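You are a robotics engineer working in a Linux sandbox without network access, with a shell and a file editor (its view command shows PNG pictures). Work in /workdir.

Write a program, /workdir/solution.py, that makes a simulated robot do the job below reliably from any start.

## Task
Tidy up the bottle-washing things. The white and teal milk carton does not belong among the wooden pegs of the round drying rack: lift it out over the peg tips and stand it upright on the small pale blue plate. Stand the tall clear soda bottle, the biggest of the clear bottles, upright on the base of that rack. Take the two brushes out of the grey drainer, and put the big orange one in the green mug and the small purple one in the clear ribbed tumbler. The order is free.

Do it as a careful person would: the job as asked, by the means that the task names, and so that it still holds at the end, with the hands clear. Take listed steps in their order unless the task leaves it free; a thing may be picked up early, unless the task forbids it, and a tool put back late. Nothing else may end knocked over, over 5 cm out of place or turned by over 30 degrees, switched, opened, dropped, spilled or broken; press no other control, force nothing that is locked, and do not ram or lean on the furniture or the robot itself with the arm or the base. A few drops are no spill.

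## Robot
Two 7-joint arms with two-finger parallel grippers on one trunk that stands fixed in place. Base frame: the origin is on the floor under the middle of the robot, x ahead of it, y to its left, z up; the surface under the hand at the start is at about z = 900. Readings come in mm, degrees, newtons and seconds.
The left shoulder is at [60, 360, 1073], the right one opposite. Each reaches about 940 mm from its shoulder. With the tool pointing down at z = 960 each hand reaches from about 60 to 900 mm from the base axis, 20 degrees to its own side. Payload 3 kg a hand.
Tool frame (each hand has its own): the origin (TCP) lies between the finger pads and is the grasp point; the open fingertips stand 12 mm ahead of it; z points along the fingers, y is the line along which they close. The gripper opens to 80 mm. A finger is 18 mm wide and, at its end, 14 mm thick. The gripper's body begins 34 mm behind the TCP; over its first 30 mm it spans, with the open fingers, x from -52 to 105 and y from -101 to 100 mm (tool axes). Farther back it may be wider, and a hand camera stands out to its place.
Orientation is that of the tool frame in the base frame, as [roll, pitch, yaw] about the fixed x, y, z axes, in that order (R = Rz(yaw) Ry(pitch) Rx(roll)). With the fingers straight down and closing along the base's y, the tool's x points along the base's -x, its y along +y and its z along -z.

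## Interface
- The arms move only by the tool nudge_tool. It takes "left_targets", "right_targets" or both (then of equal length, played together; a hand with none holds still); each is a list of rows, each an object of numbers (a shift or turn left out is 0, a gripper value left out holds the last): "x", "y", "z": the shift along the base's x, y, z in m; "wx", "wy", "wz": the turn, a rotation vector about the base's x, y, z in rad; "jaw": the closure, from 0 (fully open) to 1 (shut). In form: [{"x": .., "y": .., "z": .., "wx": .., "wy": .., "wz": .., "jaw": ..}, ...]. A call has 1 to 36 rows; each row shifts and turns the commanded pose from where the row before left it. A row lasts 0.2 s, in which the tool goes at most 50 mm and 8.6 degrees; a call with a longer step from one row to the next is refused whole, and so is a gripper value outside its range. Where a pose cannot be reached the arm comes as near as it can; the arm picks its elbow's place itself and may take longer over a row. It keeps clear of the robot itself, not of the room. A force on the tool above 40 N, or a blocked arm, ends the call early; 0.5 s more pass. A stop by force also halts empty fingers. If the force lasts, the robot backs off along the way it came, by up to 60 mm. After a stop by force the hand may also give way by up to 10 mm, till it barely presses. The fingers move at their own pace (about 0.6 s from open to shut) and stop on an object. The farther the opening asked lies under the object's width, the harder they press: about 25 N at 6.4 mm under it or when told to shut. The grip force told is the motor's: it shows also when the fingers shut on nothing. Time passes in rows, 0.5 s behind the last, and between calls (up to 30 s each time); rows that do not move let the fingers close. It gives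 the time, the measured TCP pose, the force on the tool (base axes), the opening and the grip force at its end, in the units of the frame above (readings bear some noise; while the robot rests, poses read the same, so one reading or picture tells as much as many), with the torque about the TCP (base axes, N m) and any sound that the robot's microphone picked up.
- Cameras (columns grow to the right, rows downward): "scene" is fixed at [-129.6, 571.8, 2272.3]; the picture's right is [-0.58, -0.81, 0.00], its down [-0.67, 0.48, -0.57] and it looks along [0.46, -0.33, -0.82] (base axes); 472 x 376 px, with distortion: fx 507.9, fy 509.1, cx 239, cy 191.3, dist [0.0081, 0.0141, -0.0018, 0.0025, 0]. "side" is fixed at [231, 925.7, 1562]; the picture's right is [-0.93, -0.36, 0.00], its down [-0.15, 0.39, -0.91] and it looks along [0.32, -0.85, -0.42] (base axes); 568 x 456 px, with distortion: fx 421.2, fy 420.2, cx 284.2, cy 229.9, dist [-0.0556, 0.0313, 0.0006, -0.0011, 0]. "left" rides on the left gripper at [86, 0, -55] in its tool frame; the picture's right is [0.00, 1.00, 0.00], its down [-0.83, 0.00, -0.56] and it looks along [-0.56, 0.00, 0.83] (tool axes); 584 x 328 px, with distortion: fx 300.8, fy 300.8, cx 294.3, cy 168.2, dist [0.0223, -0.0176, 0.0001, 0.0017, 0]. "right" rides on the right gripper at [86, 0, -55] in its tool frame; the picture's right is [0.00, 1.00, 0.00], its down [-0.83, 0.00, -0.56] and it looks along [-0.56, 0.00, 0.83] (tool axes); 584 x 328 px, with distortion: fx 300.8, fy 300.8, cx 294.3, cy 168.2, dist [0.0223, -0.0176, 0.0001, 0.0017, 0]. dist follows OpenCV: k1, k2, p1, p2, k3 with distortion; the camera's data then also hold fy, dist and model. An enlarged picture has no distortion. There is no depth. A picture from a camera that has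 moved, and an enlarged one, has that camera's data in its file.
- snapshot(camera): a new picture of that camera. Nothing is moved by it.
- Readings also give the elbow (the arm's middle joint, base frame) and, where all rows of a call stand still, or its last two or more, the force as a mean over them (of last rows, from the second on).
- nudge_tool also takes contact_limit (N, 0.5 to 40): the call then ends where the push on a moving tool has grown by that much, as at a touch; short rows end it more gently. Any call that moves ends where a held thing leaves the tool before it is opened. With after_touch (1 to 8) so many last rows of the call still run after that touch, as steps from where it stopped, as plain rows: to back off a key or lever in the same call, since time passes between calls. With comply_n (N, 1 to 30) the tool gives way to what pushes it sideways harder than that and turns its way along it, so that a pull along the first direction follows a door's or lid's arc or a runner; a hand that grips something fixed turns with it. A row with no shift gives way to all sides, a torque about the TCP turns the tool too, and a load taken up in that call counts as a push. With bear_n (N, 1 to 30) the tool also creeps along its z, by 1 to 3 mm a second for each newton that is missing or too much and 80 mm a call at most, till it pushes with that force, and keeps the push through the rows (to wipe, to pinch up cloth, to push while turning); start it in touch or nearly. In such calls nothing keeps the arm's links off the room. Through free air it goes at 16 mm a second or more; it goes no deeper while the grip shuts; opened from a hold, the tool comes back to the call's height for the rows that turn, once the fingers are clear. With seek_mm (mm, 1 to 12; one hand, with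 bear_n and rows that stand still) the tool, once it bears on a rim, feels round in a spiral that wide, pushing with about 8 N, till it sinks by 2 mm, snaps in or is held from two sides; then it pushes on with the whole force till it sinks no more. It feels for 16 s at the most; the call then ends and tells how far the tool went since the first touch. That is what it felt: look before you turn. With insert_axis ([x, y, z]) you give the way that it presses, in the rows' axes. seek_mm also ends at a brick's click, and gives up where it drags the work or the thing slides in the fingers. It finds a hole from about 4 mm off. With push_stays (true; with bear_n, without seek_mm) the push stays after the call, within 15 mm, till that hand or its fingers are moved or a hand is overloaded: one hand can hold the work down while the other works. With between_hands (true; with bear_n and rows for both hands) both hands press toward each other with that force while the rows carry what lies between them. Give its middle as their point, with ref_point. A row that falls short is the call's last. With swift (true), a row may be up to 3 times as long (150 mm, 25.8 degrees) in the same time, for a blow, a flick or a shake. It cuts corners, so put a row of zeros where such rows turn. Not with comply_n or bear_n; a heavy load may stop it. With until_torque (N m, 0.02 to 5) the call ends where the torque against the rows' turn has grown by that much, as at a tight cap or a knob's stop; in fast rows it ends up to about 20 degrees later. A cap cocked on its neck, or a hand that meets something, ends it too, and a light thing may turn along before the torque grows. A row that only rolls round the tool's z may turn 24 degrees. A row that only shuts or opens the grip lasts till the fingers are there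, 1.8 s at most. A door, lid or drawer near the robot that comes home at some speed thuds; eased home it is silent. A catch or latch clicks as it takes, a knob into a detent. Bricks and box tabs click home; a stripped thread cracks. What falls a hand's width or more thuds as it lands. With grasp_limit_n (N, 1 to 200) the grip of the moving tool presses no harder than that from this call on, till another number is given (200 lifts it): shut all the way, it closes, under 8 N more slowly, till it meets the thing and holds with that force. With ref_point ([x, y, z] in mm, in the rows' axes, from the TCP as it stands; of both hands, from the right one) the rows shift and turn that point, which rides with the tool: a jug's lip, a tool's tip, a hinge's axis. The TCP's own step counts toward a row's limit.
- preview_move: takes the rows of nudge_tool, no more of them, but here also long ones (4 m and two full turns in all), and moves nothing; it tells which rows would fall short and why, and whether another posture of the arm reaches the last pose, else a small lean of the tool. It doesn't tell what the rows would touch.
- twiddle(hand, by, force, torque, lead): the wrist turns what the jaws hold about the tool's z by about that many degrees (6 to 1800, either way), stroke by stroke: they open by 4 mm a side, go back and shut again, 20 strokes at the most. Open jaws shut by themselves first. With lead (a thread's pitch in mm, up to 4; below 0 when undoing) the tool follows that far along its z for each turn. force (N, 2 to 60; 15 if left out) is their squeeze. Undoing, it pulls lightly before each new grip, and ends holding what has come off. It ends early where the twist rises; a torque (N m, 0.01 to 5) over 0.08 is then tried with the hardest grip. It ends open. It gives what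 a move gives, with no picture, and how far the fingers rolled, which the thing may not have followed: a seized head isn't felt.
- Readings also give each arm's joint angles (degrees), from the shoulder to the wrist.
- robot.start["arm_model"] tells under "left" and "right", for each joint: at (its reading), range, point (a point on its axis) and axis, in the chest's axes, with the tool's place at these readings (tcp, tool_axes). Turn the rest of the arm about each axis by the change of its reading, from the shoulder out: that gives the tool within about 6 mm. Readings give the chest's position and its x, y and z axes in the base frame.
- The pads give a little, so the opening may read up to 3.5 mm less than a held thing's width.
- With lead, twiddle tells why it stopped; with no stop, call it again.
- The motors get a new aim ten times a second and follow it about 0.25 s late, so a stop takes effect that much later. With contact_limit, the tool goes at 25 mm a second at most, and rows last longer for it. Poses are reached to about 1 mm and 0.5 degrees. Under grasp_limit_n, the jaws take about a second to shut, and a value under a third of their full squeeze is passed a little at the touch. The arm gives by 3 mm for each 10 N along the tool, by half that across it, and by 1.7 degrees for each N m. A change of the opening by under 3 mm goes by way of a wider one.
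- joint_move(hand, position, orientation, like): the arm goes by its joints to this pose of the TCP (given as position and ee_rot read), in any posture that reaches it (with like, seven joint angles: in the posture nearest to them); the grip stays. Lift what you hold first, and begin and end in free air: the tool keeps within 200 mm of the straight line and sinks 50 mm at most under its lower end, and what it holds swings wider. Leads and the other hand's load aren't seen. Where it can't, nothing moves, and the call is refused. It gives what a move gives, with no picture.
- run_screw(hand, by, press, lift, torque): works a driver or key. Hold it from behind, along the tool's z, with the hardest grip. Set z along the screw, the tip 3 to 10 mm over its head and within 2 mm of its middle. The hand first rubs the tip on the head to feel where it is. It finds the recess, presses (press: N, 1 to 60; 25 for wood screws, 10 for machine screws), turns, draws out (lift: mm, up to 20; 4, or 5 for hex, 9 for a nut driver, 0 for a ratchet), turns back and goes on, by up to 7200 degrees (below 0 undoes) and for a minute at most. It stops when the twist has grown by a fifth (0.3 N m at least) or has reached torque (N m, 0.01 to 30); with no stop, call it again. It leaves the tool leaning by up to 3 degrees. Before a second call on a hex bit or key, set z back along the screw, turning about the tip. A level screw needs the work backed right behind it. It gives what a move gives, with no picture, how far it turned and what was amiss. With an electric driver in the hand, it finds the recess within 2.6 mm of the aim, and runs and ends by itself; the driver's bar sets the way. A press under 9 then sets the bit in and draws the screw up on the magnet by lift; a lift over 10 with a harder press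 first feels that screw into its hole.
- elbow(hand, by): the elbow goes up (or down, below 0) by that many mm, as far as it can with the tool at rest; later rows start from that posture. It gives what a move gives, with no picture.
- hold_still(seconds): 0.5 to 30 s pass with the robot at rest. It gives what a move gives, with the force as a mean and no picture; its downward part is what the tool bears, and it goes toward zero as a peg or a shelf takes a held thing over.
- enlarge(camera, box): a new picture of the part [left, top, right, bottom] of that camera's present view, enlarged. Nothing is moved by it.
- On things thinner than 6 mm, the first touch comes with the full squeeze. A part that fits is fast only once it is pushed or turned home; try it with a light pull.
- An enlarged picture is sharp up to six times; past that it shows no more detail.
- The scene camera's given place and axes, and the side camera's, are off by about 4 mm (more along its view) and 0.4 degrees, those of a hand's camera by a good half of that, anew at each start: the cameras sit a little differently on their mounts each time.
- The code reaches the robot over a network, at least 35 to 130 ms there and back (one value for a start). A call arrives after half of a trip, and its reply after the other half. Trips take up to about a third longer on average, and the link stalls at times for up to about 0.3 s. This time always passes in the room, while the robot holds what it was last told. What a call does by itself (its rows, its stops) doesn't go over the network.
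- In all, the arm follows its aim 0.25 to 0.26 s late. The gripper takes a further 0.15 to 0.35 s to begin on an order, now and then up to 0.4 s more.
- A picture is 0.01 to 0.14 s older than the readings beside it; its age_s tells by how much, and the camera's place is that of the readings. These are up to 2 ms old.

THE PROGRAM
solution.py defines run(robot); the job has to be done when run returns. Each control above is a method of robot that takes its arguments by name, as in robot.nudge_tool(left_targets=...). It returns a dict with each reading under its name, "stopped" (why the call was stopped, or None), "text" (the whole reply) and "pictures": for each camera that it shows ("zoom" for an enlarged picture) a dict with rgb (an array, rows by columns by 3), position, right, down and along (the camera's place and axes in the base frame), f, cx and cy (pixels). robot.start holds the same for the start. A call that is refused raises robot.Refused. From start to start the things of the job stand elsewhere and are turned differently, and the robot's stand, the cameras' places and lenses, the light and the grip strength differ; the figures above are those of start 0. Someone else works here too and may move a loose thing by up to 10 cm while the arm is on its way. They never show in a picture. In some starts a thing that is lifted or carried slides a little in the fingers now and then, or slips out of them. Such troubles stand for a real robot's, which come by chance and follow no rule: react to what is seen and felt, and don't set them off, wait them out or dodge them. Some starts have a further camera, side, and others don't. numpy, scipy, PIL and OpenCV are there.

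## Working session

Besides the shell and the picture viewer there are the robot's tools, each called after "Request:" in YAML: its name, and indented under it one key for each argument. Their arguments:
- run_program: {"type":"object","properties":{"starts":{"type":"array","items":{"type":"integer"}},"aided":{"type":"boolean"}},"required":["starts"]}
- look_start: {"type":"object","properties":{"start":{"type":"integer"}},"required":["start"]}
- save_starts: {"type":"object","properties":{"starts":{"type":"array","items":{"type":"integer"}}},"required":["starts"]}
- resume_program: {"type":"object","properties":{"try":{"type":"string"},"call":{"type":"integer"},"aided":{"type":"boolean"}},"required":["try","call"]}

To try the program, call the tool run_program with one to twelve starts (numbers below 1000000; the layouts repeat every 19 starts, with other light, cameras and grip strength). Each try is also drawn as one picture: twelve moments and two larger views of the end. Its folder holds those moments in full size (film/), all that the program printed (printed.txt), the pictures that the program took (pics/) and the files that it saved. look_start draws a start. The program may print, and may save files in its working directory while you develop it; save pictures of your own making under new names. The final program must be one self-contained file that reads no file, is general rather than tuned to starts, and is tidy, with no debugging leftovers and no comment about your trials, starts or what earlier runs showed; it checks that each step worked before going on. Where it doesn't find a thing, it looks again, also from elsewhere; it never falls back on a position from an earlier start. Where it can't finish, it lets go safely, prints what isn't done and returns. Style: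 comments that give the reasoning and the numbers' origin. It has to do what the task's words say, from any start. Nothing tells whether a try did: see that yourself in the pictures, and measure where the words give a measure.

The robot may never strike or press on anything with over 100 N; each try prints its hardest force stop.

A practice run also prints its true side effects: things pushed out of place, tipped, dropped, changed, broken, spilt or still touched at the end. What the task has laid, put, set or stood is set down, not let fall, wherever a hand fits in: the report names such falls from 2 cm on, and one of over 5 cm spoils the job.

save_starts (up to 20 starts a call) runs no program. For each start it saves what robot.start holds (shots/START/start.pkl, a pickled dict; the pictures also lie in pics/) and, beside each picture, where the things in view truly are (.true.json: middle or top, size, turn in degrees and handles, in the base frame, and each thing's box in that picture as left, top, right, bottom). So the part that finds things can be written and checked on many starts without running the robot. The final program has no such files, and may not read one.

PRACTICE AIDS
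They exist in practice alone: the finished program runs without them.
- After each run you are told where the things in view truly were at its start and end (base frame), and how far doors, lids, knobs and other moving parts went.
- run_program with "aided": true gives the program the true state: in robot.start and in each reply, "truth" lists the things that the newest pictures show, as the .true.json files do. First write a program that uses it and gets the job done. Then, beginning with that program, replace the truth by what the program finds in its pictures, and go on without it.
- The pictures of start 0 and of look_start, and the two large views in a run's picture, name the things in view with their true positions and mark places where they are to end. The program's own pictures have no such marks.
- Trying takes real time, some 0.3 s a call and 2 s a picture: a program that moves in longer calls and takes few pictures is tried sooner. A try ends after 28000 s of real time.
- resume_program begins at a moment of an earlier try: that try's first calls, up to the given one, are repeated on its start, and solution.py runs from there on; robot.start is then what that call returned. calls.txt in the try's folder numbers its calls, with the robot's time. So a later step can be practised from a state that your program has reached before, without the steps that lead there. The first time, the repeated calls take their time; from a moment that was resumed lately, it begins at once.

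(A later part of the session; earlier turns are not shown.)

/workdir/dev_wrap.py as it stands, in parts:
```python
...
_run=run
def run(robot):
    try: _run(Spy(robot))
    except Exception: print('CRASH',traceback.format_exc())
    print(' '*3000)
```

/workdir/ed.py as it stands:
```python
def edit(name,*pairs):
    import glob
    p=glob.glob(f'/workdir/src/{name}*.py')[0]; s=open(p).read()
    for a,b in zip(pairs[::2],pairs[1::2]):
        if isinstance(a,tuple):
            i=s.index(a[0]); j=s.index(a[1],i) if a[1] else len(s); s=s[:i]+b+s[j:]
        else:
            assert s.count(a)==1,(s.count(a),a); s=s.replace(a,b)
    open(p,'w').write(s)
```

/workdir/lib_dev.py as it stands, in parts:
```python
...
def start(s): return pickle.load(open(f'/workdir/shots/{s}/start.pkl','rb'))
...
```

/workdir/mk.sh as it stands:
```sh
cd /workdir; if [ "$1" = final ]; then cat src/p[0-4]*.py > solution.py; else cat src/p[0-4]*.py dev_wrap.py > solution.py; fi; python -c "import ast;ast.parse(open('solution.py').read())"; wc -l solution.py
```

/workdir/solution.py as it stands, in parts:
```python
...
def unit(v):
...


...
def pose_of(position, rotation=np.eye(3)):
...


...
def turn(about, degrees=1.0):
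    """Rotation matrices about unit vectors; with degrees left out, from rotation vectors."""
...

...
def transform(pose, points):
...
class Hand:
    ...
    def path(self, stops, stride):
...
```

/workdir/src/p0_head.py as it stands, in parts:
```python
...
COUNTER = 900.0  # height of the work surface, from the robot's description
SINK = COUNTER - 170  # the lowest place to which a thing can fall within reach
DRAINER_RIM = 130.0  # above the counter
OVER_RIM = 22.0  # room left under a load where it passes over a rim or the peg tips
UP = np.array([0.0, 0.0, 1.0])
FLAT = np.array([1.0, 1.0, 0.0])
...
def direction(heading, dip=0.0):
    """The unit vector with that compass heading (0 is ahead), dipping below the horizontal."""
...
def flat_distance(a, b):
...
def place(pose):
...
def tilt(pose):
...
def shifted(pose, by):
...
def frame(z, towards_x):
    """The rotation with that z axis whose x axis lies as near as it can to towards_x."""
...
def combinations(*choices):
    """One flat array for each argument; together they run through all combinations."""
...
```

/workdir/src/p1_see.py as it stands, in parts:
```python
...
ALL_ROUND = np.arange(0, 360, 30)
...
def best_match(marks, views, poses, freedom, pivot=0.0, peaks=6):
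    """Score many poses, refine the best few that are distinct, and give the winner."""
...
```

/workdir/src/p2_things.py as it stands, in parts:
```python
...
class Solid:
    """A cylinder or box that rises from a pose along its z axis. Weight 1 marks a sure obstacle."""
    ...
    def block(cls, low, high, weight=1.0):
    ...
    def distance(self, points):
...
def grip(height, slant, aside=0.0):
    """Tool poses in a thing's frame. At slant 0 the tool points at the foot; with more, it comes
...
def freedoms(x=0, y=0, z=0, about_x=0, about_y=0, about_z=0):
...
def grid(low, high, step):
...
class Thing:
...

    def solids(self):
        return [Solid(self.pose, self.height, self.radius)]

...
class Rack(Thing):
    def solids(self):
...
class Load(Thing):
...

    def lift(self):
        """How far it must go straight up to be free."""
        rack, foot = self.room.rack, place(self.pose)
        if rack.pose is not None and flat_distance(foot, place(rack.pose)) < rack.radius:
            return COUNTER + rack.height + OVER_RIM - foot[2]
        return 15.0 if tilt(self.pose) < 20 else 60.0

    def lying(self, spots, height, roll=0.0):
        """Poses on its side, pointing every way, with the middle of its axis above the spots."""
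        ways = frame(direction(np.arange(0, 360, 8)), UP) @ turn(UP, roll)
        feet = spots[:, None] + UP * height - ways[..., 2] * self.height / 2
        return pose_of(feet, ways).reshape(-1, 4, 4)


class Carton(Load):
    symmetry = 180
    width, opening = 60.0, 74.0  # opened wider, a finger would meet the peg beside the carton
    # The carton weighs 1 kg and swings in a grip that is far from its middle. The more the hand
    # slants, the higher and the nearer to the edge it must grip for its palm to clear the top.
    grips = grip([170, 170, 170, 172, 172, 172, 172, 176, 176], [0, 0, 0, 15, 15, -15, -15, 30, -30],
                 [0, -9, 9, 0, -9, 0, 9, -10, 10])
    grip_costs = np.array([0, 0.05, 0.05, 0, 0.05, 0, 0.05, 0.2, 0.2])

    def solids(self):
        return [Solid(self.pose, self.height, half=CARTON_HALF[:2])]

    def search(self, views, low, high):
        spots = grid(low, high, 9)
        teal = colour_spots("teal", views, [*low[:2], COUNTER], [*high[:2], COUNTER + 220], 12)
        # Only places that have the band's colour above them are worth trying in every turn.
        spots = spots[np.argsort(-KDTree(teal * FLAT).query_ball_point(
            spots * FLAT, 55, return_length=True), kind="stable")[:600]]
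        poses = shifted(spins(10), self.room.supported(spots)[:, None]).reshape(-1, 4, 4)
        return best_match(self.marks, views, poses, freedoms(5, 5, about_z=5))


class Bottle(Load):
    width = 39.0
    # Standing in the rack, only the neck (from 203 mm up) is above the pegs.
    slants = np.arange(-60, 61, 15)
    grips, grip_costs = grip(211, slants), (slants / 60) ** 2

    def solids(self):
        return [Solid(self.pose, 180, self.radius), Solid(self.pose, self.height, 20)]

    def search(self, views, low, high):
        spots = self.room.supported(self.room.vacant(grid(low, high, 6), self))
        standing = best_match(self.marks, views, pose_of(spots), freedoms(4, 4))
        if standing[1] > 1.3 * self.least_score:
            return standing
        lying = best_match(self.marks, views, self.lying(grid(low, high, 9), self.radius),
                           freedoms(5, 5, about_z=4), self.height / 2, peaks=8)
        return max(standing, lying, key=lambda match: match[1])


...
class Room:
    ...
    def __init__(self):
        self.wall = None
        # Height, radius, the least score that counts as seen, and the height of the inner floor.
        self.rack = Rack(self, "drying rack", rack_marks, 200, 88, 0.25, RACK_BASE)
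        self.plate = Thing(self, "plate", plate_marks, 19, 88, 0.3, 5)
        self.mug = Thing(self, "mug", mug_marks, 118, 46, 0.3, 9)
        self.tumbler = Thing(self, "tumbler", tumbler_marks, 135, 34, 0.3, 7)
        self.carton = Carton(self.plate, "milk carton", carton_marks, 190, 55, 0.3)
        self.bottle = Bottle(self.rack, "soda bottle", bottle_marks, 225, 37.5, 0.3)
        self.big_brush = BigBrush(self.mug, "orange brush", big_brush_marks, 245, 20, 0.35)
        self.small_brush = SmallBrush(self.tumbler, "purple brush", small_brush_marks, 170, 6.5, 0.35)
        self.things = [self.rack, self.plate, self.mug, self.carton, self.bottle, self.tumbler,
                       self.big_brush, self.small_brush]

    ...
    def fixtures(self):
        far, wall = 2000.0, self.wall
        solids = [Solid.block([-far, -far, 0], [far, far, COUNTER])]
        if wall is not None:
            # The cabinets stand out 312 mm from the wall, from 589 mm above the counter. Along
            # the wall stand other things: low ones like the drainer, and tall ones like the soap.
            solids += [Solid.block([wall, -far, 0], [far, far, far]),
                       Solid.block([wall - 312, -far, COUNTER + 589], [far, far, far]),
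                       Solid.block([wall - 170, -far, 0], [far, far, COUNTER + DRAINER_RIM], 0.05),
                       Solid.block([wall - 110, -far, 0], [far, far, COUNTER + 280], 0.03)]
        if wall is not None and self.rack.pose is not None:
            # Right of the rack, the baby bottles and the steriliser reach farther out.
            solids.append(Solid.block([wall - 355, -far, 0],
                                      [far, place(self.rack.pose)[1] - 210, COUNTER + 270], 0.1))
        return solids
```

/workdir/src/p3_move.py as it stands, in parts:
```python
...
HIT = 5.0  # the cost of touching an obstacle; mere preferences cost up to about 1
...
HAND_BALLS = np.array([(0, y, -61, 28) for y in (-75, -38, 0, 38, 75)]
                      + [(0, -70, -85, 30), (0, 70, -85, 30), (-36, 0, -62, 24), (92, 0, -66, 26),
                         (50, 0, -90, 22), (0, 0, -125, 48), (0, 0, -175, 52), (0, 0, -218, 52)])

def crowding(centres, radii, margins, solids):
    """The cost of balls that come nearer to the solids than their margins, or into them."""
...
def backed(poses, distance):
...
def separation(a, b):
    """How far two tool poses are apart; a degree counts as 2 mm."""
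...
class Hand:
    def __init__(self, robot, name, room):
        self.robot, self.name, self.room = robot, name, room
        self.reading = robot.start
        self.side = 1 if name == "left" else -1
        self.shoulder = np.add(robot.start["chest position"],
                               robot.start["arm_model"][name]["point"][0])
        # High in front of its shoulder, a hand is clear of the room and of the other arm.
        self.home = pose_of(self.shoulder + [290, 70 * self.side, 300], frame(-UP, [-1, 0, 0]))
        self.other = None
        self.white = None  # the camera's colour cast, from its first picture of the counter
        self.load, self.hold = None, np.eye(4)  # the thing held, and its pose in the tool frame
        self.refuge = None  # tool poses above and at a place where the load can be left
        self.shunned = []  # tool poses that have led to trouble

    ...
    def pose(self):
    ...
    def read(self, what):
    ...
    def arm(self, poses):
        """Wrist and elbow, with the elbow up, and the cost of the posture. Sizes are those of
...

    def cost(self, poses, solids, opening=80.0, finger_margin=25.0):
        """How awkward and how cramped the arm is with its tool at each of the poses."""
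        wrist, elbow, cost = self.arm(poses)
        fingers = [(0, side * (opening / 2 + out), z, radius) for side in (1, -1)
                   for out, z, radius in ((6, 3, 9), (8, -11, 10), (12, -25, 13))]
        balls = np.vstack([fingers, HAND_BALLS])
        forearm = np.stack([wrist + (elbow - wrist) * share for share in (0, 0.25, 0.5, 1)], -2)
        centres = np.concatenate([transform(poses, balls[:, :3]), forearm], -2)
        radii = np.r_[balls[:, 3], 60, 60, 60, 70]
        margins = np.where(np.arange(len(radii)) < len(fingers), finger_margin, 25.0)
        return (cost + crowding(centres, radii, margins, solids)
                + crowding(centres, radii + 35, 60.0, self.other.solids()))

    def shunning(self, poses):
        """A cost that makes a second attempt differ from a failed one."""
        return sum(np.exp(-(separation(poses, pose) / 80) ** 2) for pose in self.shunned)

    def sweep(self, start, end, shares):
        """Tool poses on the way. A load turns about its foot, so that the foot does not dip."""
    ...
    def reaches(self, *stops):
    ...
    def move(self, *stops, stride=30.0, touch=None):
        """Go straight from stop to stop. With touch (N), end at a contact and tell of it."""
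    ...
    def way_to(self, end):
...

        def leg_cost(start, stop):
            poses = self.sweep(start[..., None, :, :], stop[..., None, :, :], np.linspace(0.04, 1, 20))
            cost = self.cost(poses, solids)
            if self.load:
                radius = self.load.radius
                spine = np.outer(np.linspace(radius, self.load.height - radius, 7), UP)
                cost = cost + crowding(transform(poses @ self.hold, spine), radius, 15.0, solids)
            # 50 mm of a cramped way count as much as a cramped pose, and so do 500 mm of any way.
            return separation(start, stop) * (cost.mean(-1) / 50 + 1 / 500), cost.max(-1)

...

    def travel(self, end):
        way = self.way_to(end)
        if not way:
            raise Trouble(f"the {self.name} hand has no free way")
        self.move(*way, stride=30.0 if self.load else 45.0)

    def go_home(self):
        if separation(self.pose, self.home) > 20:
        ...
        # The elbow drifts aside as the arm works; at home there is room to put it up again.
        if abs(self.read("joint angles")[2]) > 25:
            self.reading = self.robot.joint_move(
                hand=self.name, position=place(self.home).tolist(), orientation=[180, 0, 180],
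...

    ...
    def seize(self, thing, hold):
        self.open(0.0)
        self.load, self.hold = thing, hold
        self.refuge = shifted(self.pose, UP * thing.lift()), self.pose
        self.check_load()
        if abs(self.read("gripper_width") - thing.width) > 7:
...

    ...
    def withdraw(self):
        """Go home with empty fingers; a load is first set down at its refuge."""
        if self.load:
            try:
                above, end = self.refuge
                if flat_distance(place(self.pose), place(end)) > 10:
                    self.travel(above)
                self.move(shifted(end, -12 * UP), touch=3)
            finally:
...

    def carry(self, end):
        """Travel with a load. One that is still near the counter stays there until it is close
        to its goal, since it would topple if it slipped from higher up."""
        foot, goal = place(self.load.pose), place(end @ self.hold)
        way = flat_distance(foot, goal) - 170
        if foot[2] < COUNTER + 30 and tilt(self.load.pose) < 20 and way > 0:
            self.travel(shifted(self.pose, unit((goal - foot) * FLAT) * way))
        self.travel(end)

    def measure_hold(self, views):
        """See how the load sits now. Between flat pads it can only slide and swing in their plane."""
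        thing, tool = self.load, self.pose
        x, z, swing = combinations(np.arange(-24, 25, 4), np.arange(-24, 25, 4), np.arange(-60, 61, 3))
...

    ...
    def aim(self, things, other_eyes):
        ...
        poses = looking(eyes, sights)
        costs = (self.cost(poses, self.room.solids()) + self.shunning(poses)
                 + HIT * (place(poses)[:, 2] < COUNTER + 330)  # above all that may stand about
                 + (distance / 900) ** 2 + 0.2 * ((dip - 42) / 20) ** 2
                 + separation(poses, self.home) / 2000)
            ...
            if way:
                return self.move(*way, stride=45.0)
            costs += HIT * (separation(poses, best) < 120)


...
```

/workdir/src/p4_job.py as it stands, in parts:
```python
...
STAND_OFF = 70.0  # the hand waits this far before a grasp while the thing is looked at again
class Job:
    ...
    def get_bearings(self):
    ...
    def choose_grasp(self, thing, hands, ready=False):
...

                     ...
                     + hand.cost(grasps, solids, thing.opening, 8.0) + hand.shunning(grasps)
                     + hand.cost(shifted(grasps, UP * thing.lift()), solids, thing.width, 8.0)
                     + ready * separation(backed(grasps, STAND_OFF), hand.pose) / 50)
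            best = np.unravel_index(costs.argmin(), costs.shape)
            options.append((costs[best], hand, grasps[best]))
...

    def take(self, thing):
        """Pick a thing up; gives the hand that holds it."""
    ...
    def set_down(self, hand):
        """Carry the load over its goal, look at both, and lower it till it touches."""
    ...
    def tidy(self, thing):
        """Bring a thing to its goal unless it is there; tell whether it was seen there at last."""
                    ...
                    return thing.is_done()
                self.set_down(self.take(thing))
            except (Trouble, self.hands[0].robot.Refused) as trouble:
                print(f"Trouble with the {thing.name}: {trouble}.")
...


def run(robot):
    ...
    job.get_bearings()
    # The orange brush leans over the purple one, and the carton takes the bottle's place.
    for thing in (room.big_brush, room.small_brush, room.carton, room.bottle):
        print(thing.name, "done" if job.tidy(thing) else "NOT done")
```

```bash
cd /workdir && sh mk.sh final >/dev/null && cp solution.py /tmp/sol.py && sh mk.sh && cat > fk.py <<'E'
import sys; sys.path.insert(0,'/tmp')
from sol import *
from lib_dev import *
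def fk(st,name,q):
    m=st['arm_model'][name]; T=np.eye(4); pts=[]
    for i in range(7):
        p=np.array(m['point'][i],float); R=turn(unit(m['axis'][i]),q[i]-m['at'][i])
        pts.append(transform(T,p[None])[0]); T=T@pose_of(p-R@p,R)
    pts.append(transform(T,np.array([m['tcp']],float))[0])
    return np.array(pts)+st['chest position'],T
if __name__=='__main__':
  np.set_printoptions(suppress=True,precision=0,linewidth=150)
  print(start(9)['arm_model']['right'])
  for s,q,ql in [(9,[30,15,-26,82,34,66,-62],[20,46,4,54,7,15,12]),(9,[39,18,-39,80,39,69,-65],[14,47,14,55,-6,14,20]),(9,[50,26,-57,77,50,75,-69],[13,47,17,54,-9,15,22]),(17,[53,-7,-46,105,25,74,-83],[20,25,11,83,-19,20,-13])]:
    st=start(s); print(s); print(np.c_[fk(st,'right',q)[0],fk(st,'left',ql)[0]])
E
python fk.py
```

```text
1305 solution.py
{'at': [19.05, -10.29, 8.09, 84.71, 1.49, 105.47, 27.41], 'range': [[-164.0, 164.0], [-99.0, 99.0], [-164.0, 164.0], [6.0, 174.0], [-164.0, 164.0], [-33.0, 179.0], [-209.0, 119.0]], 'point': [[60.0, -360.0, 0.0], [60.0, -360.0, 0.0], [6.6, -378.4, 310.9], [78.8, -341.2, 325.5], [386.8, -179.1, 507.5], [386.8, -179.1, 507.5], [464.9, -138.6, 400.5]], 'axis': [[0.0, 0.0, 1.0], [-0.3264, 0.9452, 0.0], [-0.1689, -0.0583, 0.9839], [-0.454, 0.8907, -0.0251], [0.8556, 0.4436, 0.2669], [-0.4603, 0.8878, 0.0], [0.0001, 0.0, -1.0]], 'slides': [False, False, False, False, False, False, False], 'tcp': [464.9, -138.6, 300.5], 'tool_axes': [[-1.0, 0.0, -0.0001], [0.0, 1.0, 0.0], [0.0001, 0.0, -1.0]]}
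9
[[  60. -360. 1073.   60.  360. 1073.]
 [  60. -360. 1073.   60.  360. 1073.]
 [ 131. -319. 1378.  274.  282. 1292.]
 [ 211. -315. 1359.  326.  257. 1233.]
 [ 600. -277. 1404.  688.  106. 1248.]
 [ 600. -277. 1404.  688.  106. 1248.]
 [ 715. -240. 1337.  815.   62. 1282.]
 [ 745. -196. 1253.  896.   22. 1241.]]
9
[[  60. -360. 1073.   60.  360. 1073.]
 [  60. -360. 1073.   60.  360. 1073.]
 [ 136. -299. 1374.  284.  304. 1288.]
 [ 216. -301. 1354.  333.  271. 1230.]
 [ 605. -281. 1407.  693.  115. 1237.]
 [ 605. -281. 1407.  693.  115. 1237.]
 [ 720. -248. 1338.  816.   61. 1271.]
 [ 750. -204. 1253.  897.   20. 1229.]]
9
[[  60. -360. 1073.   60.  360. 1073.]
 [  60. -360. 1073.   60.  360. 1073.]
 [ 149. -254. 1357.  285.  308. 1288.]
 [ 228. -268. 1337.  332.  272. 1231.]
 [ 616. -270. 1402.  690.  111. 1247.]
 [ 616. -270. 1402.  690.  111. 1247.]
 [ 729. -241. 1328.  811.   54. 1283.]
 [ 756. -197. 1242.  892.   11. 1241.]]
17
[[  60. -360. 1073.   60.  360. 1073.]
 [  60. -360. 1073.   60.  360. 1073.]
 [  37. -391. 1387.  185.  314. 1359.]
 [ 118. -381. 1394.  249.  274. 1325.]
 [ 508. -333. 1407.  586.   76. 1288.]
 [ 508. -333. 1407.  586.   76. 1288.]
 [ 602. -280. 1320.  698.   -5. 1291.]
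 [ 607. -230. 1234.  770.  -40. 1231.]]
```

```bash
cd /workdir && cp -r src src_v13 && cat > e1.py <<'E'
from ed import edit
edit('p2',
'''    def lying(self, spots, height, roll=0.0):
        """Poses on its side, pointing every way, with the middle of its axis above the spots."""
        ways = frame(direction(np.arange(0, 360, 8)), UP) @ turn(UP, roll)
        feet = spots[:, None] + UP * height - ways[..., 2] * self.height / 2
        return pose_of(feet, ways).reshape(-1, 4, 4)
''',
'''    def refuge(self):
        """Where to leave it if the step is given up: its pose there, and the height to come from."""
        return self.pose, self.lift()

    def hull(self):
        """Points all round it, in its own frame; 25 mm is how far a held thing's foot may be off."""
        heading, height = combinations(ALL_ROUND, [0, self.height / 3, self.height * 2 / 3])
        return direction(heading) * max(self.radius, 25) + np.outer(height, UP)
''',
('''    grips = grip([170, 170''','''    def solids(self):
        return [Solid(self.pose, self.height, half'''),
'''    grips = grip([164, 164, 164, 172, 170, 172, 170, 176, 176], [0, 0, 0, 15, 15, -15, -15, 30, -30],
                 [0, -7, 7, 0, -7, 0, 7, -10, 10])
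    grip_costs = np.array([0, 0.15, 0.15, 0.4, 0.5, 0.4, 0.5, 1, 1])

    def refuge(self):
        """It fits too closely between the pegs to be put back unseen."""
        return pose_of(place(self.goal.pose), self.pose[:3, :3]), self.goal.height + OVER_RIM

''',
'''    slants = np.arange(-60, 61, 15)
''','''    slants = np.arange(-90, 61, 15)  # beyond 60, the camera would meet the bottle
''',
'''        lying = best_match(self.marks, views, self.lying(grid(low, high, 9), self.radius),
                           freedoms(5, 5, about_z=4), self.height / 2, peaks=8)
''','''        ways = frame(direction(np.arange(0, 360, 8)), UP)
        feet = grid(low, high, 9)[:, None] + UP * self.radius - ways[..., 2] * self.height / 2
        lying = best_match(self.marks, views, pose_of(feet, ways).reshape(-1, 4, 4),
                           freedoms(5, 5, about_z=4), self.height / 2, peaks=8)
''',
'''        self.things = [self.rack,''','''        # The orange brush leans over the purple one, and the carton takes the bottle's place.
        self.loads = [self.big_brush, self.small_brush, self.carton, self.bottle]
        self.things = [self.rack,''',
('''            # The cabinets stand out''','''                       Solid.block([wall - 170'''),
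'''            # The cabinets get 15 mm more, for the error in the wall's distance. Along the wall
            # stand other things: low ones like the drainer, and tall ones like the soap.
            solids += [Solid.block([wall, -far, 0], [far, far, far]),
                       Solid.block([wall - CABINET_DEPTH - 15, -far, CABINET - 15], [far, far, far]),
''')
edit('p0','''DRAINER_RIM =''','''CABINET, CABINET_DEPTH = COUNTER + 589, 312.0  # the lower edge of the cabinets on the wall
DRAINER_RIM =''')
edit('p3',
'(0, 0, -218, 52)])','(0, 0, -225, 60)])',
('''    def cost(self, poses, solids''','''    def shunning'''),
'''    def cramp(self, poses, solids, opening=80.0, finger_margin=25.0):
        """How cramped the arm is with its tool at each of the poses."""
        wrist, elbow, _ = self.arm(poses)
        fingers = [(0, side * (opening / 2 + out), z, radius) for side in (1, -1)
                   for out, z, radius in ((6, 3, 9), (8, -11, 10), (12, -25, 13))]
        balls = np.vstack([fingers, HAND_BALLS])
        forearm = np.stack([wrist + (elbow - wrist) * share for share in (0, 0.25, 0.5, 1)], -2)
        centres = np.concatenate([transform(poses, balls[:, :3]), forearm], -2)
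        radii = np.r_[balls[:, 3], 65, 60, 60, 70]
        margins = np.where(np.arange(len(radii)) < len(fingers), finger_margin, 25.0)
        return (crowding(centres, radii, margins, solids)
                + crowding(centres, radii + 35, 60.0, self.other.solids()))

    def cost(self, poses, *surroundings):
        return self.arm(poses)[2] + self.cramp(poses, *surroundings)

''',
('''        def leg_cost(start, stop):''','''    def travel'''),
'''        def cramp(poses):
            hull = transform(poses @ self.hold, self.load.hull()) if self.load else None
            return self.cramp(poses, solids) + (crowding(hull, 5, 25.0, solids[1:]) if self.load else 0)

        def leg(start, stop):
            poses = self.sweep(start[..., None, :, :], stop[..., None, :, :], np.linspace(0.04, 1, 20))
            cramps = cramp(poses)
            # 50 mm of a cramped way count as much as a cramped pose, and so do 500 mm of any way.
            cost = (cramps + self.arm(poses)[2]).mean(-1) / 50 + 1 / 500
            return separation(start, stop) * cost + np.where(cramps.max(-1) < limit, 0, np.inf)

        # No way may touch more than its two ends do already.
        limit = cramp(np.array([self.pose, end])).max() + HIT
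        costs = leg(self.pose, outs[:, None]) + leg(outs[:, None], ins) + leg(ins, end)
        for i, j in zip(*np.unravel_index(np.argsort(costs, axis=None)[:4], costs.shape)):
            if costs[i, j] < np.inf and self.reaches(outs[i], ins[j], end):
                return outs[i], ins[j], end
        return None

''',
'''        if abs(self.read("joint angles")[2]) > 25:
''','''        if np.abs(self.read("joint angles"))[[0, 2]].max() > 25:
''',
'''        self.refuge = None  # tool poses above and at a place where the load can be left
''','''        self.refuge = None  # the load's, as it was when it was taken
''',
'''        self.load, self.hold = thing, hold
        self.refuge = shifted(self.pose, UP * thing.lift()), self.pose
''','''        self.load, self.hold, self.refuge = thing, hold, thing.refuge()
''',
'''                above, end = self.refuge
                if flat_distance(place(self.pose), place(end)) > 10:
                    self.travel(above)
''','''                end = self.refuge[0] @ np.linalg.inv(self.hold)
                if flat_distance(place(self.pose), place(end)) > 10:
                    self.travel(shifted(end, UP * self.refuge[1]))
''',
('''    def carry(self, end):''','''    def measure_hold'''),
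'''    def carry(self, end):
        """Travel with a load. One that is still near the counter stays there until it is beside
        its goal and then rises straight up, which gives it the best chance to land on its foot
        should it slip."""
        foot, goal = place(self.load.pose), place(end @ self.hold)
        way = flat_distance(foot, goal) - (self.load.goal.radius + self.load.radius + 35)
        if foot[2] < COUNTER + 30 and tilt(self.load.pose) < 20:
            self.travel(shifted(self.pose, unit((goal - foot) * FLAT) * max(way, 0)))
            self.travel(shifted(self.pose, (goal - foot) * UP))
        self.travel(end)

''',
'''        costs = (self.cost(poses, self.room.solids()) + self.shunning(poses)
                 + HIT * (place(poses)[:, 2] < COUNTER + 330)  # above all that may stand about
''','''        # A hand that only looks stays above all that may stand about, and well off the cabinets.
        costs = (self.cost(poses, self.room.solids()) + self.shunning(poses)
                 + HIT * (place(poses)[:, 2] < COUNTER + 330)
                 + self.cramp(shifted(poses, [40, 0, 40]), self.room.fixtures())
''',
'''            if way:
                return self.move(*way, stride=45.0)
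            costs += HIT''','''            if way:
                return self.move(*way, stride=45.0)
            costs += HIT''',
)
edit('p4',
'''                     + hand.cost(shifted(grasps, UP * thing.lift()), solids, thing.width, 8.0)
''','''                     + hand.cost(shifted(grasps, UP * thing.lift()), solids, thing.width, 8.0)
                     + hand.cost(backed(grasps, STAND_OFF), solids, thing.opening, 8.0) / 2
''',
'''                self.set_down(self.take(thing))
''','''                if thing.goal is self.room.rack and self.room.carton.in_rack():
                    return False
                self.set_down(self.take(thing))
''',
('''def run(robot):''',None),
'''def run(robot):
    job = Job(robot)
    undone = job.room.loads
    try:
        job.get_bearings()
        # The second round shows whether the steps still hold, and mends those that do not.
        for _ in range(2):
            undone = [thing for thing in job.room.loads if not job.tidy(thing)]
    except (Trouble, robot.Refused) as trouble:
        print(f"The counter could not be surveyed: {trouble}.")
    job.withdraw()
    for thing in undone:
        print(f"Not done: the {thing.name} has not come to the {thing.goal.name}.")
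    if not undone:
        print("All four things are in their places.")
''')
edit('p2',
('''    def lift(self):
        """How far''','''        return 15.0 if'''),
'''    def in_rack(self):
        rack = self.room.rack
        return (self.pose is not None and rack.pose is not None
                and flat_distance(place(self.pose), place(rack.pose)) < rack.radius)

    def lift(self):
        """How far it must go straight up to be free."""
        if self.in_rack():
            return COUNTER + self.room.rack.height + OVER_RIM - place(self.pose)[2]
''')
E
python e1.py && sh mk.sh
```

```text
1340 solution.py
```

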